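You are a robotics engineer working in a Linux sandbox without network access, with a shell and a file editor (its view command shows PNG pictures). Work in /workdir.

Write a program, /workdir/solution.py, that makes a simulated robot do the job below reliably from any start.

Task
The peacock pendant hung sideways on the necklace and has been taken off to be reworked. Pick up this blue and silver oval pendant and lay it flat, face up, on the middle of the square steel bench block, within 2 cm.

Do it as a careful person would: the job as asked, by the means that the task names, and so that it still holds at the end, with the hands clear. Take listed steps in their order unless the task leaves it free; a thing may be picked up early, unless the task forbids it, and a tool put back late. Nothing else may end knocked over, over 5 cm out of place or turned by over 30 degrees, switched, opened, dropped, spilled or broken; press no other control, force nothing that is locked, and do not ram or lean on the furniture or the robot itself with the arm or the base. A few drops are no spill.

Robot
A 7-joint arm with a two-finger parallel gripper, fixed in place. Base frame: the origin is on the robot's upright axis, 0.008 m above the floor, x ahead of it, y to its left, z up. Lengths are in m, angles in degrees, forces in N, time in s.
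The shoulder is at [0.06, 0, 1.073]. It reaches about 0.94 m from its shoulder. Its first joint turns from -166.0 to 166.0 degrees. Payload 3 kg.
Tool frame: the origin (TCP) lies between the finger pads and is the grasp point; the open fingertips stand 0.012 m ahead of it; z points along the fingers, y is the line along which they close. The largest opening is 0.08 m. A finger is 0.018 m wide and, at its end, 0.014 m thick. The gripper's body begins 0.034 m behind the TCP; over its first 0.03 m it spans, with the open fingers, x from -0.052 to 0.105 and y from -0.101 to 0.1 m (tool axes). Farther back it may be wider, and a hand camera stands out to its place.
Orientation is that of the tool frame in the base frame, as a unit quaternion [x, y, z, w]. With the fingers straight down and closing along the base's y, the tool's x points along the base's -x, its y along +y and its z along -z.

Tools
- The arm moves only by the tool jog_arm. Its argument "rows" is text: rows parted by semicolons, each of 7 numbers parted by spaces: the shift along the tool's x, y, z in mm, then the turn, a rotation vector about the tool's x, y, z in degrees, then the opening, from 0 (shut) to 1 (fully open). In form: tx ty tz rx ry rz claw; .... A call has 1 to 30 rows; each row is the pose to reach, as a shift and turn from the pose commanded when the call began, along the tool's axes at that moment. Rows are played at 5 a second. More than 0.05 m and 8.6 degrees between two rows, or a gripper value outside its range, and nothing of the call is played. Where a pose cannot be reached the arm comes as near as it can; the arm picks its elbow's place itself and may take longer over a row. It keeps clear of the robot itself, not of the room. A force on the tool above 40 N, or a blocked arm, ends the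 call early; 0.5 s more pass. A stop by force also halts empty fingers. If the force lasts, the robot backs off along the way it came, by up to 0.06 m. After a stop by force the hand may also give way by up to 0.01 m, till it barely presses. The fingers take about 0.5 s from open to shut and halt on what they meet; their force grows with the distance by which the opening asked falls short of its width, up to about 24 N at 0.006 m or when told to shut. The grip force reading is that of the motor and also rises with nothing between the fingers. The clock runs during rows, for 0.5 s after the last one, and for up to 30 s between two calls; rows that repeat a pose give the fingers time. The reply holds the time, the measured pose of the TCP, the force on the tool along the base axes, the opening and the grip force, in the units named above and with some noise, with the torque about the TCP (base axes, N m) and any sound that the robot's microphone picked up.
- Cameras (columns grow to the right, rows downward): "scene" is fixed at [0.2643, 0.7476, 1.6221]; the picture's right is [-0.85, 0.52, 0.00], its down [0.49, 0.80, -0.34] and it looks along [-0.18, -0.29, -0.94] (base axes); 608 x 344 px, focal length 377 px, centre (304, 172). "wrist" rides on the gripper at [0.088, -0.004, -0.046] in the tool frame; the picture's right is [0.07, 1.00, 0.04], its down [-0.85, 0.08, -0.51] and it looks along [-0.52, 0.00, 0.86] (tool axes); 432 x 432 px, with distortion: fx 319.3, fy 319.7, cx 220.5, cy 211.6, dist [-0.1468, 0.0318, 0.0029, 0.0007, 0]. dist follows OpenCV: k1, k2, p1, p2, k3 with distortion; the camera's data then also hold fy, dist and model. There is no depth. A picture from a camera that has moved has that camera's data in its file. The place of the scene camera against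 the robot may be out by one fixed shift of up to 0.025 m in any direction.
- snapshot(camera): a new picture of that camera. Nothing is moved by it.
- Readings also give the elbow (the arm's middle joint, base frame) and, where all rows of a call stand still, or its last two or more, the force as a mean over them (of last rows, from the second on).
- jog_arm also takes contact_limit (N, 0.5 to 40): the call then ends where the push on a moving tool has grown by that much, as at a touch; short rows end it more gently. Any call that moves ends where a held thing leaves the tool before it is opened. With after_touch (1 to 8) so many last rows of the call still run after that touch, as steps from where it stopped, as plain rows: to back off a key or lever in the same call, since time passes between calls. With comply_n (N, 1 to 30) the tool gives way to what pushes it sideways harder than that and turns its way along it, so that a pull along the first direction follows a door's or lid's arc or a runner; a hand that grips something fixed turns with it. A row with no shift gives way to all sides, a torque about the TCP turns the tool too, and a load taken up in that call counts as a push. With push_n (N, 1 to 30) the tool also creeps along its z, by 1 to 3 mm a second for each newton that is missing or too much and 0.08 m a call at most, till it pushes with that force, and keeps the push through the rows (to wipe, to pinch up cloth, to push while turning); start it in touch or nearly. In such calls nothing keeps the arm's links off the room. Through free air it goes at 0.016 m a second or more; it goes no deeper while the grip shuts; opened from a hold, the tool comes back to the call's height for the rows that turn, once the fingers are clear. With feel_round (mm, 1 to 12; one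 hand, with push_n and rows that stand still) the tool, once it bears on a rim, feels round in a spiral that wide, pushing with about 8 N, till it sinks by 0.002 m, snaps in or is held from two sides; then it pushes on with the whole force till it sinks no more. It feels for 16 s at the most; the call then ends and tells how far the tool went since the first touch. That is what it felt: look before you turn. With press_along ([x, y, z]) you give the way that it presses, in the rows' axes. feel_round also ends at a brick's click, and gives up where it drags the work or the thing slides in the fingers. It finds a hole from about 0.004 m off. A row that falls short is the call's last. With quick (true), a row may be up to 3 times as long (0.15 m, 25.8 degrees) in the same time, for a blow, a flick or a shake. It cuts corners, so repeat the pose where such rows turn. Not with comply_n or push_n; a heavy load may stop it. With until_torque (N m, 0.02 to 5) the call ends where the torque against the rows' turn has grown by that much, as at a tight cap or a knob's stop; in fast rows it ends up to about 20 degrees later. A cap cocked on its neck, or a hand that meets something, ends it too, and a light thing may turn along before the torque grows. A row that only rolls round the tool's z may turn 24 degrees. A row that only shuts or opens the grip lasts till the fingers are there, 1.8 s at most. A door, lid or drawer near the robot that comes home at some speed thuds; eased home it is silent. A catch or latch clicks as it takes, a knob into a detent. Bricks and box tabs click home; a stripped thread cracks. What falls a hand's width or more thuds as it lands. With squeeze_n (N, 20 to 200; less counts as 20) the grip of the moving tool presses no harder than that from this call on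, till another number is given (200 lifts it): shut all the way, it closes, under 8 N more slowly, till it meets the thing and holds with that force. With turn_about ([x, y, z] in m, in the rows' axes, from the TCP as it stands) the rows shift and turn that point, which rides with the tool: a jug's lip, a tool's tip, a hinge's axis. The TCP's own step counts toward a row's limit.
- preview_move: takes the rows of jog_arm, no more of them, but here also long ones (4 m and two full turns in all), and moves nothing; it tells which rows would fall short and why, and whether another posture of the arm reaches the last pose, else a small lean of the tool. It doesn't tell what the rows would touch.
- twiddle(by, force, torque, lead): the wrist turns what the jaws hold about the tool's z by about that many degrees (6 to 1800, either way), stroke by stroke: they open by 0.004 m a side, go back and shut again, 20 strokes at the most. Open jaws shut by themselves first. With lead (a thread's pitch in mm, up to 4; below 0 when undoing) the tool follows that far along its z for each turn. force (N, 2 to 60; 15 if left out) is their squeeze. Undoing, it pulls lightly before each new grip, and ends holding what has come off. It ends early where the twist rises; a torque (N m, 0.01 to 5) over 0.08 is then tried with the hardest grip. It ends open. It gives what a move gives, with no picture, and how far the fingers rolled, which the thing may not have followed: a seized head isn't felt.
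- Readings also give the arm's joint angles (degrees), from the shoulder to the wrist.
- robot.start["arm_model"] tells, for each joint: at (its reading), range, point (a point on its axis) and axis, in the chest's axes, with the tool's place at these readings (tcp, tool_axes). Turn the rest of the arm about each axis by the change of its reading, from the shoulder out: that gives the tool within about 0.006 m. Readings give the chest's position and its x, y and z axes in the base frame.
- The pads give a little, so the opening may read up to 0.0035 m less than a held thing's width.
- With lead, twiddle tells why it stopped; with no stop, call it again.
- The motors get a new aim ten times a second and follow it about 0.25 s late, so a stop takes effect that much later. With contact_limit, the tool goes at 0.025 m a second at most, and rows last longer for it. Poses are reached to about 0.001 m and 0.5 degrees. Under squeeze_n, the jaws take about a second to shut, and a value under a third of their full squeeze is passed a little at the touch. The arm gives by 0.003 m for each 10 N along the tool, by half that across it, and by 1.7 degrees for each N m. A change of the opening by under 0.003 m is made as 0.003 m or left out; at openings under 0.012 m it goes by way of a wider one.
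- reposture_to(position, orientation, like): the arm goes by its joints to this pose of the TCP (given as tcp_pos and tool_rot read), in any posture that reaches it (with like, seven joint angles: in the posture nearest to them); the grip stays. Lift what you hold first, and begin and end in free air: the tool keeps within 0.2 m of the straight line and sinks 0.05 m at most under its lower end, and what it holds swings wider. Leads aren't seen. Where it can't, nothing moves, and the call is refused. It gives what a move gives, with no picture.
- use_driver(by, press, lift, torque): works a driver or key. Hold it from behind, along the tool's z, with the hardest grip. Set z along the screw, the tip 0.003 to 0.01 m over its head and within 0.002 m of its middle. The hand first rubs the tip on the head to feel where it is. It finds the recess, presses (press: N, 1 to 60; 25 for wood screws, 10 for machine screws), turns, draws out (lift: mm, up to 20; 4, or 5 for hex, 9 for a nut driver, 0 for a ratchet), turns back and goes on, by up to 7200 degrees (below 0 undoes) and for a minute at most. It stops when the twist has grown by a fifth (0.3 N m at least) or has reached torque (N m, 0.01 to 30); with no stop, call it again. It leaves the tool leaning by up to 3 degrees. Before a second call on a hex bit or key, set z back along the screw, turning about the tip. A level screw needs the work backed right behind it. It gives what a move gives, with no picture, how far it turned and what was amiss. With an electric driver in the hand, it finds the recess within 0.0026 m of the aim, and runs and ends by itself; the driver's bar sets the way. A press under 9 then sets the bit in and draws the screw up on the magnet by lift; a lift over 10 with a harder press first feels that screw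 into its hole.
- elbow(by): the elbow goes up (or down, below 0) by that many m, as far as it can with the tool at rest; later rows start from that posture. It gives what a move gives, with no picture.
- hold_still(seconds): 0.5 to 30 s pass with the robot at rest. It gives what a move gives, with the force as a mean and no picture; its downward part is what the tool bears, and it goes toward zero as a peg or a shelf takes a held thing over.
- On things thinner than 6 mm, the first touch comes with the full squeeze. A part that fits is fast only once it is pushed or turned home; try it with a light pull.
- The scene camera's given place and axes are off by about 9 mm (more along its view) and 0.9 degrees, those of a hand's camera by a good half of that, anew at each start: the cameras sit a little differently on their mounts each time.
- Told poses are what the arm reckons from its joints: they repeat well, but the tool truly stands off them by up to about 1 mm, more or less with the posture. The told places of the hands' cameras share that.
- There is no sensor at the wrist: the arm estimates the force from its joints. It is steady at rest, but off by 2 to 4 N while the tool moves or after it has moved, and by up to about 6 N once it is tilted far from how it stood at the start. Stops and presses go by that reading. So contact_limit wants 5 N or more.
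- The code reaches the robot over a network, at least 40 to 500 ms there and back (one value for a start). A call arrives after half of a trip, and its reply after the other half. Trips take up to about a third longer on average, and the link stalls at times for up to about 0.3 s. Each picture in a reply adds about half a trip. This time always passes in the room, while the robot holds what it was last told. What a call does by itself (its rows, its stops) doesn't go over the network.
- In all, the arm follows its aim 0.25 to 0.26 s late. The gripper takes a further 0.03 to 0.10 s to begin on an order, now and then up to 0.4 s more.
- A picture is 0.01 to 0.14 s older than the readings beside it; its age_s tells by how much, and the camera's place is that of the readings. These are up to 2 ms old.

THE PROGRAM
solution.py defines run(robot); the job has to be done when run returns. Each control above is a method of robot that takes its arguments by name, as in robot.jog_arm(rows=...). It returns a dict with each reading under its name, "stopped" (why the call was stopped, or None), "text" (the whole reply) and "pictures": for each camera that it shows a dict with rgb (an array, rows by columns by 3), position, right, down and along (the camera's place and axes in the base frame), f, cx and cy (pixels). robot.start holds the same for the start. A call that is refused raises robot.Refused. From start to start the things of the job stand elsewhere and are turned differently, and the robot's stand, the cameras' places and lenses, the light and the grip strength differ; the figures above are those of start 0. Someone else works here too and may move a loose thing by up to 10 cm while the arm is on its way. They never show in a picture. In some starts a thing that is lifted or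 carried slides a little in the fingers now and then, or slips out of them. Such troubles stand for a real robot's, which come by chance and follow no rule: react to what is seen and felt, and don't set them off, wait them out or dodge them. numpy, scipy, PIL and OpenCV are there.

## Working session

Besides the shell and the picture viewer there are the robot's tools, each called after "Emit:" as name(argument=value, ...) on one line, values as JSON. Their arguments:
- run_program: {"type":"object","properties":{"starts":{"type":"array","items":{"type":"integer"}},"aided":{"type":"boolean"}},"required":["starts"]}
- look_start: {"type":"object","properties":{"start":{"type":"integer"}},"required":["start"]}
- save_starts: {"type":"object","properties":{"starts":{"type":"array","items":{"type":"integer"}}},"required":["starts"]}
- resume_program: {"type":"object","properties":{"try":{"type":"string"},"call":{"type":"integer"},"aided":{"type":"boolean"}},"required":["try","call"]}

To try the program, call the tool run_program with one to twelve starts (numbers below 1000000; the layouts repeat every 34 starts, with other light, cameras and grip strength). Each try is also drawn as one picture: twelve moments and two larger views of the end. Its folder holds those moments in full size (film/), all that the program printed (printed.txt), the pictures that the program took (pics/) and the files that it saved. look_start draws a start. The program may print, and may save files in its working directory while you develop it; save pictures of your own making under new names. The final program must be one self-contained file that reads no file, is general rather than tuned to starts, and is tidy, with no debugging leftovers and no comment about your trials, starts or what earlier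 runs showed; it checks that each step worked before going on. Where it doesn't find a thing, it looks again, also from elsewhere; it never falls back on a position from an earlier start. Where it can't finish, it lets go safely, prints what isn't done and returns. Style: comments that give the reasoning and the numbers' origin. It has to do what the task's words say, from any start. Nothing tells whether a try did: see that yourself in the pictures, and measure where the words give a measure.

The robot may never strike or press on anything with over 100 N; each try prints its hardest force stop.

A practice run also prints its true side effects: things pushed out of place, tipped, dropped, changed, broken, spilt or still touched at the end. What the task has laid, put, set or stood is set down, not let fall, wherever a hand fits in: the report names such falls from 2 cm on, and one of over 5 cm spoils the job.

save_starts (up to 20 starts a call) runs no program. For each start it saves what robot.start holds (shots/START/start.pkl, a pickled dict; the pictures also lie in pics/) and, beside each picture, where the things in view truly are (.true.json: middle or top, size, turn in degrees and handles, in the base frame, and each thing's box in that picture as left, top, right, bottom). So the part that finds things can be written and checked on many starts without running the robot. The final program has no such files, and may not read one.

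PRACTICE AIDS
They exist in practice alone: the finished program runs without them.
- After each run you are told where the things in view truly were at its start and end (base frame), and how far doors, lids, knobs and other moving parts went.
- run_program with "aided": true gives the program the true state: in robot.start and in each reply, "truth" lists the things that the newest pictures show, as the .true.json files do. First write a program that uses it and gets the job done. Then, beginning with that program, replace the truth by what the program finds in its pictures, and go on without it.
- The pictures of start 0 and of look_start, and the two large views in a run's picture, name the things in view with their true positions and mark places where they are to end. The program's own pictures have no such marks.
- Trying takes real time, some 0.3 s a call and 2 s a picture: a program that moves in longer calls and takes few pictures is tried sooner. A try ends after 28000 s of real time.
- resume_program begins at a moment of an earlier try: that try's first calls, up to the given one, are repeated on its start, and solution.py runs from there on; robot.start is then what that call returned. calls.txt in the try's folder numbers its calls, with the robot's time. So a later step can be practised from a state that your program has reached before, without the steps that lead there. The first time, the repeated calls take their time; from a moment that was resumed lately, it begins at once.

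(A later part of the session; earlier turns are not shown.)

```bash
cd /workdir && cat dev/main.py
```

```text
"""Lays the peacock pendant flat and face up on the middle of the steel bench block.

The scene camera only suggests where to look. The hand camera is first calibrated on the grain
of the bench, which also gives the bench's height, and then measures the block and the pendant.
The pendant is pinched by its rim where the fingers have room, carried low and set down by
touch. Each step is checked, and the job is taken up again from whatever is then seen.
"""
from dataclasses import dataclass
from itertools import combinations, product

import cv2
import numpy as np
from scipy.ndimage import map_coordinates, maximum_filter
from scipy.optimize import least_squares, minimize
from scipy.spatial.transform import Rotation

MM = 0.001

# The things' own sizes. They may differ by some percent, which the fits allow for.
STONE_AXES = (16.5 * MM, 11 * MM)  # half length and half width of the oval blue stone
RIM_HEIGHT = 4 * MM                # its widest line above what it lies on
PENDANT_LENGTH = 38 * MM           # with the silver loop and wire at its ends
PENDANT_HEIGHT = 11 * MM           # with the silver peacock on its face
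BLOCK_SIDE = 64 * MM
BLOCK_HEIGHT = 19 * MM

# The robot, from its description.
SHOULDER = np.array([0.06, 0.0])
REACH = 0.79                       # from the shoulder's axis, with the fingers straight down
LEAN_GAIN = 3.6 * MM               # more for each degree that the 0.21 m long hand points outwards
MOST_LEAN = 20                     # degrees; the gripper's body then still clears the block
MOST_LEAN_ON_CAMERA = 8            # the same towards the side where the camera stands out
FULL_OPENING = 80 * MM
TIP = 12 * MM                      # fingertips ahead of the TCP
FINGER_WIDTH = 18 * MM
FINGER_THICKNESS = 14 * MM
EASE = 0.6 * MM                    # frees the fingertips after a touch, so that they drag nothing
TOUCH = 6.0                        # N; just over the 2 to 4 N error of the force reading

# A work bench's usual height. It only aims the first pictures, which measure the true one.
USUAL_BENCH = 0.75

# Heights of the TCP over the surface that is worked on.
SEARCH_HEIGHT = 0.20               # the picture then covers the 10 cm that a thing may be moved
LOOK_HEIGHT = 0.09                 # about 2 px a mm, with the thing in the picture's middle
READY_HEIGHT = 0.045               # the fingertips still clear the tools, 3 cm at the tallest
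CARRY_LIFT = 0.035                 # clears the block and the tools, and keeps any fall short

# The rim of a face-down pendant lies 4 to 7 mm up. With the hand rolled by so many degrees, the
# higher fingertip passes at 4.5 to 8 mm. The least that works is best: more rides over the stone.
TURN_OVER_ROLLS = (6.5, 8, 9.5, 11.5)
# On edge it falls towards the heavy peacock unless it leans well the other way. At 20 degrees
# over the block, the gripper's 0.2 m wide body still clears the tools.
LAY_OVER_ROLL = 20
ATTEMPTS = 14                      # a slip may take three: to carry it again, turn it and centre it


class GiveUp(Exception):
    """The job can't be finished; the text says what is missing."""


def unit(degrees):
    """Level unit vector(s) at the given heading(s)."""
    a = np.radians(degrees)
    return np.stack([np.cos(a), np.sin(a)], -1)


def wrap(degrees, about=0.0, period=360.0):
    return about + (degrees - about + period / 2) % period - period / 2


def distance(a, b):
    return float(np.linalg.norm(np.subtract(a, b)))


def azimuth(xy):
    return float(np.degrees(np.arctan2(xy[1] - SHOULDER[1], xy[0] - SHOULDER[0])))


def pulled_in(xy, radius):
    """The place itself, or the one on the way to it that lies `radius` from the shoulder."""
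    return SHOULDER + unit(azimuth(xy)) * min(radius, distance(xy, SHOULDER))


def blur(image, sigma):
    return cv2.GaussianBlur(image, (0, 0), sigma)


# ---------------------------------------------------------------- pictures

class View:
    """A picture with its camera. `mount` is the camera's true shift and turn from its told
    pose, in its own axes; `hidden` holds sets of points whose hulls cover the fingers."""

    def __init__(self, picture, mount=np.zeros(6), hidden=()):
        self.picture, self.hidden = picture, hidden
        told = np.array([picture["right"], picture["down"], picture["along"]], float).T
        self.origin = np.asarray(picture["position"]) + told @ mount[:3]
        self.axes = told @ Rotation.from_rotvec(mount[3:]).as_matrix()
        self.focal = np.array([picture["f"], picture.get("fy", picture["f"])], float)
        self.centre = np.array([picture["cx"], picture["cy"]], float)
        self.dist = np.asarray(picture.get("dist", np.zeros(5)), float)

    def remounted(self, mount):
        return View(self.picture, mount, self.hidden)

    def project(self, points):
        c = (points - self.origin) @ self.axes
        # The clip keeps points far outside the picture from folding back into it.
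        n = np.clip(c[..., :2] / np.maximum(c[..., 2:], 1e-6), -1.5, 1.5)
        x, y = n[..., 0], n[..., 1]
        k1, k2, p1, p2, k3 = self.dist
        r2 = x * x + y * y
        radial = 1 + r2 * (k1 + r2 * (k2 + r2 * k3))
        bent = np.stack([x * radial + 2 * p1 * x * y + p2 * (r2 + 2 * x * x),
                         y * radial + 2 * p2 * x * y + p1 * (r2 + 2 * y * y)], -1)
        return self.centre + self.focal * bent

    def on_plane(self, pixels, z):
        """Where the rays through these pixels meet the level plane at height z."""
        matrix = np.array([[self.focal[0], 0, self.centre[0]],
                           [0, self.focal[1], self.centre[1]], [0, 0, 1]])
        n = cv2.undistortPointsIter(np.asarray(pixels, float).reshape(-1, 1, 2), matrix, self.dist,
                                    None, None, (cv2.TERM_CRITERIA_COUNT, 20, 0))[:, 0]
        rays = np.c_[n, np.ones(len(n))] @ self.axes.T
        return (self.origin + rays * (z - self.origin[2]) / rays[:, 2:])[:, :2]

    def aim(self, z):
        """The place at height z that lies in the picture's middle."""
        return self.on_plane(self.centre, z)[0]

    def carried_to(self, xy, z, new_z):
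        """The place at height new_z that lies in line with the given one."""
        return self.origin[:2] + (xy - self.origin[:2]) * (self.origin[2] - new_z) / (self.origin[2] - z)

    def clear_pixels(self):
        clear = np.ones(self.picture["rgb"].shape[:2], np.uint8)
        for points in self.hidden:
            cv2.fillConvexPoly(clear, cv2.convexHull(self.project(points).astype(np.int32)), 0)
        return clear


class TopView:
    """A square of the level plane at height z as if seen from straight above, so that things
    have their true size and shape. Columns run along x and rows along y. Colours are
    logarithms: light, shade and colour cast then only add to them and drop out of differences."""

    def __init__(self, view, centre, half, step, z):
        self.step = step
        n = round(half / step)
        self.corner = np.asarray(centre, float) - n * step
        ticks = np.arange(2 * n + 1) * step
        self.xy = self.corner + np.stack(np.meshgrid(ticks, ticks), -1)
        pixels = np.float32(view.project(np.dstack([self.xy, np.full(self.xy.shape[:2], z)])))
        # The slight blur and the 4 added grey levels keep the noise of dark pixels down.
        colour = np.log(blur(np.float32(view.picture["rgb"]), 0.6) + 4)
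        self.colour = cv2.remap(colour, pixels, None, cv2.INTER_LINEAR, borderMode=cv2.BORDER_REPLICATE)
        self.seen = cv2.remap(view.clear_pixels(), pixels, None, cv2.INTER_NEAREST) > 0

    def sample(self, image, xy):
        cells = (np.asarray(xy) - self.corner) / self.step
        return map_coordinates(image, [cells[..., 1], cells[..., 0]], order=1, output=float)

    def shifted(self, image, offset):
        """The image's values at `offset` (in m) from each cell."""
        move = np.float32([[1, 0, -offset[0] / self.step], [0, 1, -offset[1] / self.step]])
        return cv2.warpAffine(np.float32(image), move, image.shape[::-1])

    def against_ground(self):
        """The colours less those of the ground about them: their median over 7 cm, in which
        the pendant or a tool's handle is the lesser part. OpenCV's wide median needs bytes,
        and 45 steps for each unit of the logarithm just fit into one."""
        shrink = self.step * 21 / 0.07
        small = cv2.resize(self.colour, None, fx=shrink, fy=shrink, interpolation=cv2.INTER_AREA)
        ground = np.float32(cv2.medianBlur(np.uint8(small * 45 + 0.5), 21)) / 45
        return self.colour - cv2.resize(blur(ground, 1), self.seen.shape[::-1])

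    def peaks(self, scores, headings, apart, count):
        """The best few (score, place, heading), from one map of scores for each heading."""
        best = np.max(scores, 0) * self.seen
        cells = np.argwhere((best == maximum_filter(best, round(apart / self.step))) & (best > 0))
        found = [(best[r, c], self.xy[r, c], headings[np.argmax([s[r, c] for s in scores])])
                 for r, c in cells]
        return sorted(found, key=lambda f: -f[0])[:count]


def slopes(image):
    """Slopes along x and y, per cell, less the broad part that soft shadows give."""
    sharp = blur(image, 0.7) - blur(image, 4)
    return cv2.Sobel(sharp, -1, 1, 0) / 8, cv2.Sobel(sharp, -1, 0, 1) / 8


# ---------------------------------------------------------------- the hand camera's calibration

def bench_grain(view, centre, z):
    """The bench's fine speckle in cells of 1 mm, and the cells where nothing else shows."""
    top = TopView(view, centre, 0.13, MM, z)
    grey = top.colour.mean(2)
    grain = blur(grey, 0.8) - blur(grey, 3)
    spread = 1.5 * np.median(np.abs(grain[top.seen])) + 1e-6  # its standard deviation
    # Things stand off the plane and shadows move with the hand: their strong edges are left out.
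    strong = cv2.blur(np.float32(np.abs(grain) > 4 * spread), (5, 5)) > 0.4
    bare = cv2.erode(np.uint8(top.seen & ~strong), np.ones((7, 7))) > 0
    return top, np.float32(np.clip(grain / spread, -3, 3) * bare), bare


def match_grain(first, second, search):
    """Places of 4 cm patches of speckle in one top view, and up to `search` cells off in another."""
    (top, grain, bare), (_, other, other_bare) = first, second
    other = np.pad(other, search)
    half, pairs = 20, []
    for r, c in product(range(0, len(grain) - 2 * half, half), repeat=2):
        patch = np.s_[r:r + 2 * half + 1, c:c + 2 * half + 1]
        if min(bare[patch].mean(), other_bare[patch].mean()) < 0.7:
            continue
        size = 2 * (half + search) + 1
        match = cv2.matchTemplate(other[r:r + size, c:c + size], grain[patch], cv2.TM_CCORR_NORMED)
        _, best, _, (x, y) = cv2.minMaxLoc(match)
        # Unrelated speckle of this size correlates by about 0.25 at the most.
        if best > 0.3 and 0 < min(x, y) and max(x, y) < 2 * search:
            fine = [(a - b) / (2 * min(a - 2 * m + b, -1e-6))
                    for a, m, b in (match[y, x - 1:x + 2], match[y - 1:y + 2, x])]
            place = top.xy[r + half, c + half]
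            pairs.append([place, place + (np.array([x, y]) - search + fine) * top.step])
    return np.reshape(pairs, (-1, 2, 2))


def calibrate(views, centre, z):
    """The camera's mount and the bench's height with which all views agree, or None."""
    fit = np.r_[np.zeros(6), z]
    for search in (30, 5):  # first over the whole error of the told poses, then what is left
        mounted = [view.remounted(fit[:6]) for view in views]
        grains = [bench_grain(view, centre, fit[6]) for view in mounted]
        matches = []
        for i, j in combinations(range(len(views)), 2):
            places = np.insert(match_grain(grains[i], grains[j], search), 2, fit[6], axis=2)
            if len(places) >= 8:
                matches.append((i, j, mounted[i].project(places[:, 0]), mounted[j].project(places[:, 1])))
        if len({k for match in matches for k in match[:2]}) < len(views):
            return None

        def gaps(p):
            moved = [view.remounted(p[:6]) for view in views]
            return np.concatenate([moved[i].on_plane(a, p[6]) - moved[j].on_plane(b, p[6])
                                   for i, j, a, b in matches]).ravel() / MM

        # The mount is told to about 5 mm and 0.5 degrees; that holds what the views leave open.
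        for loss in ("soft_l1", "cauchy"):
            fit = least_squares(lambda p: np.r_[gaps(p), p[:3] / (5 * MM), p[3:6] / np.radians(0.5)],
                                fit, loss=loss, x_scale=MM).x
        if abs(fit[6] - z) > 0.12:
            return None
    # The arm's own poses are good to 1 mm, so true matches agree better than that.
    return (fit[:6], fit[6]) if np.median(np.abs(gaps(fit))) < 0.7 else None


# ---------------------------------------------------------------- the block

@dataclass
class Block:
    xy: np.ndarray
    heading: float
    top: float

    def covers(self, xy, margin=0.0):
        along_sides = (np.asarray(xy) - self.xy) @ unit([self.heading, self.heading + 90]).T
        return np.abs(along_sides).max(-1) < BLOCK_SIDE / 2 + margin


def straight_edges(gx, gy, normal):
    """How surely, 0 to 1, an edge with this normal passes each cell. Steel mirrors the room and
    may be lighter or darker than the bench, so any step counts, from some 2 % a cell."""
    across = np.linalg.norm(gx * normal[0] + gy * normal[1], axis=2)
    along = np.linalg.norm(gy * normal[0] - gx * normal[1], axis=2)
    return np.tanh(np.maximum(across - along, 0) / 0.02)


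def side_points(normal, count):
    """Points along one side of the block's top, from its middle, short of the corners."""
    along = np.linspace(-0.42, 0.42, count)[:, None] * [-normal[1], normal[0]]
    return BLOCK_SIDE * (normal / 2 + along)


def find_blocks(view, centre, half, step, bench):
    """The best (score, Block): four straight edges round a mostly plain square of its size."""
    top = TopView(view, centre, half, step, bench + BLOCK_HEIGHT)
    gx, gy = slopes(top.colour)
    seen = cv2.erode(np.uint8(top.seen), np.ones((5, 5)))
    busy = np.tanh(np.linalg.norm(np.dstack([gx, gy]), axis=2) / 0.04)
    # The lower third of the values counts, so that the pendant may lie on it; the bead box's
    # compartments are square too, but full of detail.
    inner = [top.shifted(blur(busy, 2), p) for p in 0.35 * BLOCK_SIDE * unit(np.arange(0, 360, 30))]
    busy = np.mean(np.sort(inner, 0)[:8], 0)
    headings, scores = np.arange(0, 90, 4), []
    for heading in headings:
        sides = []
        for normal in unit([heading, heading + 90]):
            edges = straight_edges(gx, gy, normal) * seen
            sides += [np.mean([top.shifted(edges, p) for p in side_points(n, 9)], 0)
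                      for n in (normal, -normal)]
        scores.append((np.mean(sides, 0) + np.min(sides, 0)) / 2 - busy)
    return [(score, Block(xy, heading, bench + BLOCK_HEIGHT))
< truncated lines 304-680 >
...position[2])
        arm.move(xy, z, azimuth(xy) if heading is None else heading, lean)
        return arm.look()

    # ---- finding things

    def scene_hints(self, thing):
        """Places within reach where the scene picture may show the thing, best first."""
        centre = self.scene.aim(self.bench)
        if thing == "block":
            places = [block.xy for _, block in find_blocks(self.scene, centre, 0.45, 2 * MM, self.bench)]
        else:
            places = [xy for _, xy, _ in guess_pendant(self.scene, centre, 0.45, self.bench, 12)]
        # The scene camera's places are out by up to 5 cm; the robot's stand fills the first 30.
        # It is aimed at the work, and 45 degrees from there the arm would be off the bench.
        return [xy for xy in places if 0.3 < distance(xy, SHOULDER) < REACH + 0.05
                and abs(wrap(azimuth(xy) - azimuth(centre))) < 45][:4]

    def places_to_look(self, thing, last_seen):
        """Where it was last seen, what the scene camera suggests, and then all the bench nearby."""
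        if last_seen is not None:
            yield last_seen
        else:
            yield from self.scene_hints(thing)
        centre = self.scene.aim(self.bench)
        # A new scene picture, with the arm drawn back and to the side so that it hides little.
        aside = SHOULDER + 0.42 * unit(azimuth(centre) + 45)
        self.look_from(aside, self.bench + SEARCH_HEIGHT)
        self.scene = View(self.robot.snapshot(camera="scene")["pictures"]["scene"])
        yield from self.scene_hints(thing)
        for radius, turns in ((0.48, range(40, -41, -20)), (0.68, range(-30, 31, 15))):
            for turn in turns:
                yield SHOULDER + radius * unit(azimuth(centre) + turn)

    def survey(self, xy):
        """A wide picture about a place. The camera looks outwards, so the hand stays short of it."""
        return self.look_from(pulled_in(xy, min(distance(xy, SHOULDER) - 0.02, REACH - 0.08)),
                              self.bench + SEARCH_HEIGHT)

    def calibrate_camera(self):
        """Five pictures of one patch of bench. A step aside gives its height roughly, a step down
        and a turn give the camera's level errors, and a lean its error in height."""
        arm = self.arm
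        for hint in [*self.scene_hints("block")[:1], self.scene.aim(self.bench), *self.scene_hints("pendant")]:
            spot = pulled_in(hint, 0.58)  # where the leaning hand is still well within reach
            out = azimuth(spot)
            views = [self.look_from(spot + side * 0.025 * unit(out + 90), self.bench + 0.23, out)
                     for side in (-1, 1)]
            rough = calibrate(views, spot, self.bench)
            if rough is None:
                continue
            z = rough[1] + 0.11
            views += [self.look_from(spot, z, out), self.look_from(spot, z, out + 110),
                      self.look_from(spot + 0.07 * unit(out + 110), z + 0.01, out + 110, lean=25)]
            arm.move(spot, z + 0.03)
            exact = calibrate(views, spot, rough[1])
            if exact is not None:
                arm.mount, self.bench = exact
                return
        raise GiveUp("the bench top could not be measured, so the pendant was left where it is")

    def block_in(self, view):
        found = find_blocks(view, view.aim(self.bench), 0.18, MM, self.bench)
        # The block's four edges score 0.4 and more; the edges of other things stay under 0.2.
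        return found[0][1] if found and found[0][0] > 0.27 else None

    def locate_block(self, last_seen=None):
        for xy in self.places_to_look("block", last_seen):
            self.block = self.block_in(self.survey(xy))
            if self.block:
                return
        raise GiveUp("the bench block was not found, so the pendant is not on it")

    def pendant_in(self, view, half=0.12):
        return find_pendant(view, view.aim(self.bench), half, self.bench, self.block)

    def locate_pendant(self, last_seen=None):
        for xy in self.places_to_look("pendant", last_seen):
            pendant = self.pendant_in(self.survey(xy), 0.2)
            if pendant:
                return pendant
        raise GiveUp("the pendant was not found, so it is not known to be on the block")

    # ---- handling

    def hand_heading(self, axis, xy):
        """The fingers close alike either way round. Takes the way nearer to the one wished for,
        of those that leave the last joint 20 degrees from its ends."""
        middle, wish = azimuth(xy) + 45, self.arm.heading
        if self.block.covers(xy, 0.05) and not self.block.covers(xy):
            wish = azimuth(self.block.xy - xy + SHOULDER)  # seen from this side, the block hides nothing
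        if distance(xy, SHOULDER) > REACH + 0.01:
            wish = azimuth(xy) + 180  # with the camera outermost, the hand can lean further
        return wrap(axis, np.clip(wrap(wish, middle), middle - 70, middle + 70), period=180)

    def line_up(self, pendant):
        """Brings the open fingers just over the pendant. Someone may move it meanwhile, so it
        has to lie the same in two pictures in a row. Gives it and the grasp, or Nones if lost."""
        arm = self.arm
        for _ in range(6):
            view = self.look_from(pulled_in(pendant.xy, REACH - 0.02), pendant.ground + LOOK_HEIGHT,
                                  self.hand_heading(pendant.heading, pendant.xy))
            before, pendant = pendant, self.pendant_in(view)
            if pendant is None:
                break
            if distance(before.xy, pendant.xy) > 0.02:
                continue
            failed = [heading - pendant.heading for xy, heading in self.failed_grasps
                      if distance(xy, pendant.xy) < 0.01]
            grasp = plan_grasp(view, pendant, self.block, failed)
            arm.opening = grasp.span + 2 * grasp.room
            heading = self.hand_heading(pendant.heading + grasp.turn, pendant.xy)
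            if abs(heading - arm.heading) > 20:
                arm.move(arm.position[:2], arm.position[2], heading)
            arm.move(grasp.place(pendant), pendant.ground + READY_HEIGHT, heading, step=0.02)
            view = arm.look()
            again = fit_pendant(view, pendant.xy, pendant.heading, pendant.ground)
            # The two views' fits differ by up to 3 mm and 15 degrees for a pendant at rest.
            if (again.plausible and distance(again.xy, pendant.xy) < 4 * MM
                    and abs(again.heading - pendant.heading) < 20):
                return pendant, grasp
            pendant = self.pendant_in(view) or pendant
        return None, None

    def feel_ground(self, xy, ground):
        """Lowers the open fingers until their tips touch the ground, and eases them just off it.
        False if they meet something else, as a touch over 3 mm early or a push aside shows."""
        arm = self.arm
        if not arm.touch_down(xy, ground + TIP - 6 * MM):
            arm.move(xy, ground + arm.position[2] - arm.tips)  # both fingers are beside the block
        if arm.tips > ground + 3 * MM or distance(arm.position[:2], xy) > 3 * MM:
            return False
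        arm.rise(EASE)
        return True

    def pick_up(self, pendant, grasp):
        """Pinches the pendant by its rim. True if it is held."""
        arm = self.arm
        # The rim is only 4 mm up and a higher grip rolls the stone over.
        if self.feel_ground(grasp.place(pendant), pendant.ground):
            arm.set_opening(0.0)
            if arm.on_edge or (arm.across_rim and arm.width < grasp.span + 3 * MM):
                return True
            arm.set_opening(grasp.span + 2 * grasp.room)
        self.failed_grasps.append((pendant.xy, arm.heading))
        return False

    def stand_on_edge(self, pendant):
        """Pinches the face-down pendant with one fingertip under its rim and the other just over
        it, which rolls it upright between the pads. Its back then faces the higher finger. Gives
        that finger's side along the tool's y, 1 or -1, or None if the pendant isn't held so."""
        arm, opening = self.arm, 2 * STONE_AXES[1] + 8 * MM
        arm.set_opening(opening)
        if not self.feel_ground(pendant.xy, pendant.ground):
            return None
        level = arm.position[2] - EASE / 2
        # It lies askew on its peacock and yields to one side first, so both sides are tried.
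        for roll, side in product(TURN_OVER_ROLLS, (1, -1)):
            # The lower finger's outer corner stays just off the block, and the rim between the pads.
            c, s = unit(roll)
            arm.move(pendant.xy - side * (TIP - RIM_HEIGHT) * s * unit(arm.heading + 90),
                     level + (opening / 2 + FINGER_THICKNESS) * s - TIP * (1 - c), roll=side * roll)
            arm.set_opening(0.0)
            if arm.on_edge:
                return side
            escaped = not arm.across_rim
            arm.set_opening(opening)
            if escaped:
                break
        return None

    def carry_to_block(self):
        """Brings the pendant over the block's middle, in line with the arm. False if it was lost."""
        arm = self.arm
        z = self.bench + TIP + CARRY_LIFT
        for _ in range(5):
            if not arm.holding:
                return False
            if arm.position[2] < z - 4 * MM:
                arm.move(arm.position[:2], z, step=0.01)
                continue
            if not arm.move(self.block.xy, z, self.hand_heading(azimuth(self.block.xy), self.block.xy), step=0.025):
                continue
            if block_support(arm.look(), self.block) > 0.4:
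                break
            # The block may have been moved. From a little higher it shows whole.
            self.block = self.block_in(self.look_from(arm.position[:2], z + 0.03, arm.heading)) or self.block
        return arm.holding

    def set_down(self, back_side):
        """Lowers the pendant until the block bears it, and lets go. False if no block is felt."""
        arm = self.arm
        xy, z = self.block.xy, self.block.top + TIP
        for _ in range(2):
            if not arm.on_edge and not arm.touch_down(xy, z - 5 * MM):
                return False
            # An early touch is felt for again: the force reading may have erred.
            if arm.position[2] < z + 3 * MM:
                break
        # A pendant that has slid in the pads may roll on edge, on the way or at the touch.
        if arm.on_edge:
            return self.lay_over(back_side or stone_side(arm.look(), arm.position, arm.heading))
        self.let_go()
        return True

    def let_go(self):
        # The press is eased first: fingers that open against the block drag it along.
        self.arm.rise(1 * MM)
        self.arm.set_opening(min(max(self.arm.width, 2 * STONE_AXES[1]) + 12 * MM, FULL_OPENING))

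    def lay_over(self, back_side):
        """Sets a pendant that is held on edge down with its back on the lower pad of the rolled
        hand, and lets it slide off that pad onto its back. False if no block is felt."""
        arm, roll = self.arm, -back_side * LAY_OVER_ROLL
        xy, z = self.block.xy, self.bench + TIP + CARRY_LIFT
        arm.move(arm.position[:2], z, step=5 * MM)
        # The hand rolls towards the robot, where it doesn't run out of reach.
        arm.move(xy, z, azimuth(xy) + 90 * back_side)
        arm.move(xy, z, roll=roll)
        if not arm.touch_down(xy, self.block.top + TIP, roll):
            return False
        # It first stands loose between the pads. The lower finger sinks as it opens, so the hand
        # draws back by as much, and by 1.5 mm more to keep it off the block.
        arm.rise(1.5 * MM)
        gaps = np.array([2, 2, 2, 2, 5, 8, 11, 14, 17, 20, 20]) * MM
        slope = np.tan(np.radians(LAY_OVER_ROLL))
        arm.opening = PENDANT_HEIGHT + gaps[-1]
        arm.play([((0, 0, -slope * gap / 2), (0, 0, 0), PENDANT_HEIGHT + gap) for gap in gaps])
        return True

    def inspect(self):
        """The pendant as it lies now, with the block measured anew from the same picture."""
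        self.arm.opening = max(self.arm.opening, 2 * STONE_AXES[1] + 12 * MM)
        view = self.look_from(pulled_in(self.arm.position[:2], REACH - 0.02),
                              self.block.top + LOOK_HEIGHT + 0.03, self.arm.heading)
        block = self.block_in(view)
        if block:
            self.block = block
        elif self.block.covers(self.arm.position[:2]) and block_support(view, self.block) < 0.4:
            self.locate_block(self.block.xy)
        return self.pendant_in(view)

    def centred(self, pendant):
        # Half of the 2 cm that are allowed; the rest is left for the error of measuring.
        return pendant.ground == self.block.top and distance(pendant.xy, self.block.xy) < 0.01

    def handle(self, pendant):
        """One go at the pendant, from lining up to letting go. It ends where a step fails."""
        pendant, grasp = self.line_up(pendant)
        if pendant is None:
            return
        # It is turned over only on the block and in line with the arm: the hand can then roll
        # to either side, clear of the tools and within reach.
        turning = (self.centred(pendant) and not pendant.face_up
                   and abs(wrap(pendant.heading - azimuth(pendant.xy), period=180)) < 20)
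        back_side = self.stand_on_edge(pendant) if turning else None
        held = back_side is not None if turning else self.pick_up(pendant, grasp)
        if held and self.carry_to_block() and not self.set_down(back_side):
            raise GiveUp("no block was felt under the pendant, so it is not on it")

    def bring_to_block(self, pendant):
        for _ in range(ATTEMPTS):
            self.handle(pendant)
            last_seen = self.arm.position[:2]
            pendant = self.inspect() or self.locate_pendant(last_seen)
            if self.centred(pendant) and pendant.face_up:
                return
        raise GiveUp("the pendant could not be laid face up on the block's middle")

    def do(self):
        self.arm.unfold(azimuth(self.scene.aim(self.bench)))
        self.calibrate_camera()
        self.locate_block()
        self.bring_to_block(self.locate_pendant())

    def withdraw(self):
        """Puts down whatever is still held and leaves the hand well clear."""
        arm = self.arm
        if arm.holding:
            arm.touch_down(arm.position[:2], self.bench + TIP - 5 * MM)
            self.let_go()
        z = self.bench + SEARCH_HEIGHT
        if arm.position[2] < z - 0.1:
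            arm.rise(z - 0.1 - arm.position[2])
        arm.move(pulled_in(arm.position[:2], 0.6), max(z, arm.position[2]))


def run(robot):
    job = Job(robot)
    try:
        job.do()
        print("Done: the pendant lies face up on the middle of the bench block.")
    except (GiveUp, robot.Refused) as reason:
        print(f"Not done: {reason}.")
    job.withdraw()
```

```bash
cd /workdir && python dev/summ.py 030 27 | head -150; cat dev/drop.py; cat dev/trace.py
```

```text
27 V6:0.119,0.573,h132,o0.69,b0.43 V7:0.119,0.574,h130,o0.65,b0.52 G(0,0,0.007) V8:NONE V9:0.133,0.641,h136,o0.57,b0.45 V10:0.132,0.641,h137,o0.65,b0.53 G(0,0,0.007) pick:True w0.0204 carry:T w0.0204 set:T V13:0.379,0.704,h66,o0.68,b0.50 V14:0.379,0.704,h68,o0.63,b0.51 V15:0.379,0.704,h68,o0.66,b0.52 G(0,0,0.007) pick:True w0.0207 carry:T w0.0207 REACH 
  DROP 0 V18:0.388,0.709,h84,o0.61,b0.49 V19:0.388,0.709,h85,o0.63,b0.45 G(0,0,0.007) pick:True w0.0207 carry:T w0.0207 set:T V22:0.378,0.704,h63,o0.66,b0.50 V23:0.378,0.704,h63,o0.64,b0.50 V24:0.378,0.705,h65,o0.61,b0.52 G(0,0,0.007) pick:True w0.0207 carry:T w0.0207 
  DROP 1 V27:0.351,0.748,h66,o0.75,b0.52 V28:0.351,0.750,h65,o0.59,b0.30 G(60,0.002,0.007) V29:NONE V30:0.351,0.750,h64,o0.63,b0.30 G(60,0.002,0.007) V31:NONE V32:0.351,0.750,h64,o0.60,b0.31 G(60,0.002,0.007) V33:NONE V34:0.351,0.750,h64,o0.59,b0.30 G(60,0.002,0.007) V35:NONE V36:0.351,0.750,h64,o0.62,b0.29 G(60,0.002,0.007) V37:NONE V38:0.350,0.750,h64,o0.61,b0.30 G(60,0.002,0.007) V39:NONE V40:0.350,0.749,h65,o0.67,b0.51 V41:0.351,0.750,h64,o0.60,b0.31 G(60,0.004,0.007) V42:NONE V43:0.351,0.750,h64,o0.59,b0.30 G(60,0.004,0.007) V44:NONE V45:0.351,0.750,h64,o0.63,b0.30 G(60,0.004,0.007) V46:NONE V47:0.351,0.750,h64,o0.62,b0.30 G(60,0.004,0.007) V48:NONE V49:0.351,0.750,h64,o0.65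,b0.29 G(60,0.004,0.007) V50:NONE V51:0.351,0.750,h65,o0.67,b0.28 G(60,0.004,0.007) V52:NONE V53:0.350,0.749,h65,o0.70,b0.51 V54:0.351,0.750,h65,o0.65,b0.28 G(60,0.002,0.007) V55:NONE V56:0.351,0.750,h65,o0.65,b0.29 G(60,0.002,0.007) V57:NONE V58:0.351,0.750,h65,o0.66,b0.30 G(60,0.002,0.007) V59:NONE V60:0.351,0.750,h64,o0.67,b0.29 G(60,0.002,0.007) V61:NONE V62:0.351,0.750,h65,o0.66,b0.29 G(60,0.002,0.007) V63:NONE V64:0.351,0.750,h65,o0.64,b0.29 G(60,0.002,0.007) V65:NONE V66:0.350,0.749,h65,o0.64,b0.51 V67:0.351,0.749,h65,o0.67,b0.29 G(60,0.002,0.007) V68:NONE V69:0.351,0.750,h64,o0.67,b0.28 G(60,0.002,0.007) V70:NONE V71:0.351,0.750,h65,o0.69,b0.29 G(60,0.002,0.007) V72:NONE V73:0.351,0.750,h65,o0.69,b0.29 G(60,0.002,0.007) V74:NONE V75:0.351,0.750,h65,o0.71,b0.29 G(60,0.002,0.007) V76:NONE V77:0.351,0.750,h64,o0.72,b0.28 G(50,0.004,0.007) V78:NONE V79:0.350,0.749,h66,o0.78,b0.54 V80:0.351,0.750,h65,o0.72,b0.29 G(60,0.002,0.007) V81:NONE V82:0.351,0.750,h64,o0.72,b0.29 G(60,0.002,0.007) V83:NONE V84:0.351,0.750,h65,o0.74,b0.29 G(60,0.002,0.007) V85:NONE V86:0.351,0.750,h64,o0.72,b0.29 G(60,0.002,0.007) V87:NONE V88:0.351,0.750,h65,o0.74,b0.29 G(60,0.004,0.007) V89:NONE V90:0.351,0.750,h64,o0.73,b0.29 G(60,0.004,0.007) V91:NONE V92:0.350,0.749,h65,o0.69,b0.52 V93:0.350,0.750,h65,o0.74,b0.28 G(60,0.002,0.007) V94:NONE V95:0.351,0.750,h65,o0.75,b0.29 G(60,0.004,0.007) V96:NONE V97:0.351,0.750,h64,o0.75,b0.29 G(60,0.002,0.007) V98:NONE V99:0.351,0.750,h65,o0.77,b0.29 G(60,0.004,0.007) V100:NONE V101:0.351,0.750,h65,o0.75,b0.29 G(60,0.002,0.007) V102:NONE V103:0.351,0.750,h65,o0.77,b0.29 G(60,0.004,0.007) V104:NONE V105:0.350,0.749,h65,o0.70,b0.51 V106:0.351,0.750,h64,o0.76,b0.29 G(60,0.004,0.007) V107:NONE V108:0.351,0.750,h65,o0.75,b0.29 G(60,0.002,0.007) V109:NONE V110:0.351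,0.750,h64,o0.75,b0.28 G(60,0.002,0.007) V111:NONE V112:0.351,0.750,h65,o0.76,b0.29 G(60,0.002,0.007) V113:NONE V114:0.351,0.750,h64,o0.73,b0.29 G(60,0.002,0.007) V115:NONE V116:0.351,0.750,h65,o0.76,b0.29 G(60,0.002,0.007) V117:NONE V118:0.350,0.749,h65,o0.68,b0.51 V119:0.351,0.750,h65,o0.77,b0.29 G(60,0.002,0.007) V120:NONE V121:0.351,0.749,h65,o0.75,b0.29 G(60,0.002,0.007) V122:NONE V123:0.351,0.750,h64,o0.77,b0.28 G(60,0.002,0.007) V124:NONE V125:0.351,0.750,h65,o0.76,b0.29 G(60,0.002,0.007) V126:NONE V127:0.351,0.749,h65,o0.74,b0.29 G(60,0.002,0.007) V128:NONE V129:0.351,0.750,h65,o0.76,b0.29 G(60,0.002,0.007) V130:NONE V131:0.350,0.749,h65,o0.63,b0.51 V132:0.351,0.749,h64,o0.72,b0.29 G(60,0.004,0.007) V133:NONE V134:0.351,0.750,h65,o0.76,b0.28 G(60,0.004,0.007) V135:NONE V136:0.351,0.749,h65,o0.76,b0.29 G(60,0.004,0.007) V137:NONE V138:0.351,0.750,h64,o0.76,b0.28 G(60,0.004,0.007) V139:NONE V140:0.351,0.750,h65,o0.76,b0.29 G(60,0.002,0.007) V141:NONE V142:0.351,0.750,h65,o0.75,b0.29 G(60,0.004,0.007) V143:NONE V144:0.350,0.749,h64,o0.72,b0.52 V145:0.351,0.750,h66,o0.76,b0.28 G(60,0.002,0.007) V146:NONE V147:0.351,0.750,h66,o0.73,b0.28 G(60,0.002,0.007) V148:NONE V149:0.351,0.750,h65,o0.74,b0.29 G(60,0.002,0.007) V150:NONE V151:0.351,0.750,h65,o0.76,b0.28 G(60,0.002,0.007) V152:NONE V153:0.351,0.750,h66,o0.74,b0.28 G(60,0.002,0.007) V154:NONE V155:0.351,0.750,h65,o0.75,b0.29 G(60,0.002,0.007) V156:NONE V157:0.350,0.749,h65,o0.68,b0.51 V158:0.351,0.749,h65,o0.76,b0.28 G(60,0.004,0.007) V159:NONE V160:0.351,0.750,h65,o0.75,b0.29 G(60,0.002,0.007) V161:NONE V162:0.351,0.750,h65,o0.76,b0.29 G(60,0.002,0.007) V163:NONE V164:0.351,0.750,h65,o0.77,b0.29 G(60,0.002,0.007) V165:NONE V166:0.351,0.750,h65,o0.75,b0.29 G(60,0.002,0.007) V167:NONE V168:0.351,0.750,h64,o0.76,b0.29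 G(60,0.002,0.007) V169:NONE V170:0.350,0.749,h65,o0.70,b0.52 V171:0.351,0.750,h66,o0.76,b0.28 G(60,0.002,0.007) V172:NONE V173:0.351,0.750,h65,o0.75,b0.29 G(60,0,0.007) V174:NONE V175:0.351,0.750,h65,o0.76,b0.28 G(60,0,0.007) V176:NONE V177:0.351,0.750,h64,o0.75,b0.29 G(60,0.002,0.007) V178:NONE V179:0.351,0.750,h65,o0.75,b0.29 G(60,0.002,0.007) V180:NONE V181:0.351,0.750,h65,o0.77,b0.28 G(60,0.002,0.007) V182:NONE V183:0.350,0.749,h65,o0.71,b0.52 V184:0.351,0.750,h65,o0.76,b0.29 G(60,0.002,0.007) V185:NONE V186:0.351,0.750,h65,o0.77,b0.29 G(60,0.002,0.007) V187:NONE V188:0.351,0.749,h64,o0.75,b0.28 G(60,0.002,0.007) V189:NONE V190:0.351,0.750,h66,o0.75,b0.28 G(60,0.002,0.007) V191:NONE V192:0.351,0.750,h65,o0.76,b0.28 G(60,0.004,0.007) V193:NONE V194:0.351,0.750,h66,o0.75,b0.28 G(60,0.002,0.007) V195:NONE V196:0.350,0.749,h65,o0.64,b0.51 V197:0.351,0.750,h66,o0.75,b0.28 G(60,0.004,0.007) V198:NONE V199:0.351,0.750,h65,o0.76,b0.28 G(60,0.004,0.007) V200:NONE V201:0.351,0.750,h64,o0.75,b0.28 G(60,0.004,0.007) V202:NONE V203:0.351,0.750,h66,o0.75,b0.28 G(60,0.004,0.007) V204:NONE V205:0.351,0.750,h65,o0.75,b0.28 G(60,0.004,0.007) V206:NONE V207:0.351,0.750,h64,o0.77,b0.28 G(60,0.004,0.007) V208:NONE V209:0.350,0.749,h65,o0.72,b0.53
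# recovery practice: after the job, let the pendant fall near the block and recover it again
def run(robot):
    job=Job(robot); arm=job.arm
    rng=np.random.default_rng(int(abs(robot.start['tcp_pos'][0])*1e5)+SEED)
    def truth():
        for cam in ('wrist','scene'):
            T=robot.snapshot(camera=cam).get('truth') or []
            T=T if isinstance(T,list) else sum((v if isinstance(v,list) else [v] for v in T.values()),[])
            for t in T:
                if 'pendant' in str(t.get('name')) and 'centre' in t:
                    m=np.array(t['centre']); return np.round((m[:2]-job.block.xy)@unit([job.block.heading,job.block.heading+90]).T/MM).tolist(),'z%.0f tilt %s'%((m[2]-job.bench)/MM,t.get('tilt'))
    try:
        job.do()
        for k in range(N):
            p,g=job.line_up(job.inspect())
            if not (p and job.pick_up(p,g) and job.carry_to_block()):
                print('slipped by itself'); 
            else:
                a=rng.uniform(0,360); r=rng.uniform(*RANGE)*MM/np.abs(unit(a)).max()
                z=job.bench+TIP+CARRY_LIFT
                arm.move(job.block.xy+r*unit(job.block.heading+a),z+0.005,lean=rng.choice([0,25]),roll=rng.choice([-12,0,12]))
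                arm.opening=0.034; arm.play([((0,0,0),(0,0,0),0.034)]*2); arm.rise(0.02)
            print('DROP',k,file=_LOG); t0=arm.state['time']
            last=arm.position[:2]; p=job.inspect(); print(k,truth(),'seen',p and ('up' if p.face_up else 'DOWN'),end=' ')
            job.bring_to_block(p or job.locate_pendant(last))
            print('->',truth(),'%.0fs'%(arm.state['time']-t0))
    except GiveUp as e: print('GIVEUP',e)
    job.withdraw()


# ---- development tracing (not part of the final program)
import pickle as _pk, time as _time
_LOG=open('log.txt','w'); _VIEWS=[]
np.set_printoptions(precision=4,suppress=True,linewidth=200)
def _s(x):
    if isinstance(x,View): return 'V%d'%getattr(x,'n',-1)
    if isinstance(x,(float,np.floating)): return '%.4g'%x
    if isinstance(x,(tuple,list)): return '('+','.join(_s(y) for y in x[:6])+')'
    if hasattr(x,'__dataclass_fields__'): return type(x).__name__+_s(list(x.__dict__.values()))
    if isinstance(x,(Job,Arm)): return ''
    return str(x)
def _wrap(owner,name):
    f=owner[name] if isinstance(owner,dict) else getattr(owner,name)
    def g(*a,**k):
        r=f(*a,**k); extra=''
        if name=='look': r.n=len(_VIEWS); _VIEWS.append(dict(picture=r.picture,hidden=r.hidden,mount=a[0].mount,state=a[0].state))
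        if name in('play','take_posture'):
            s=a[0].state; a=(len(a[1]),); extra='t%.1f %s h%.0f w%.4f F%s %s %s'%(s['time'],s['tcp_pos'],_ARM[0].heading,s['gripper_width'],s['ft_force'],(s['stopped'] or '')[:60],'REACH' if 'out of reach' in s['text'] else '')
        print(name,_s(a) if name in('play','pendant_in','block_in','block_support') else '','->',_s(r),extra,file=_LOG,flush=True); return r
    if isinstance(owner,dict): owner[name]=g
    else: setattr(owner,name,g)
for _n in ('calibrate','plan_grasp','block_support','stone_side'): _wrap(globals(),_n)
for _n in ('play','look','take_posture'): _wrap(Arm,_n)
for _n in ('scene_hints','block_in','pendant_in','pick_up','carry_to_block','set_down','centred','stand_on_edge','lay_over'): _wrap(Job,_n)
_ARM=[]; _JOB=[]; _ji=Job.__init__
def _init(self,robot): _ji(self,robot); _ARM.append(self.arm); _JOB.append(self)
Job.__init__=_init
_run=run
def run(robot):
    try: _run(robot)
    finally: _pk.dump(dict(views=_VIEWS,bench=_JOB[0].bench,mount=_ARM[0].mount,block=_JOB[0].block and _JOB[0].block.__dict__),open('views.pkl','wb'))
```

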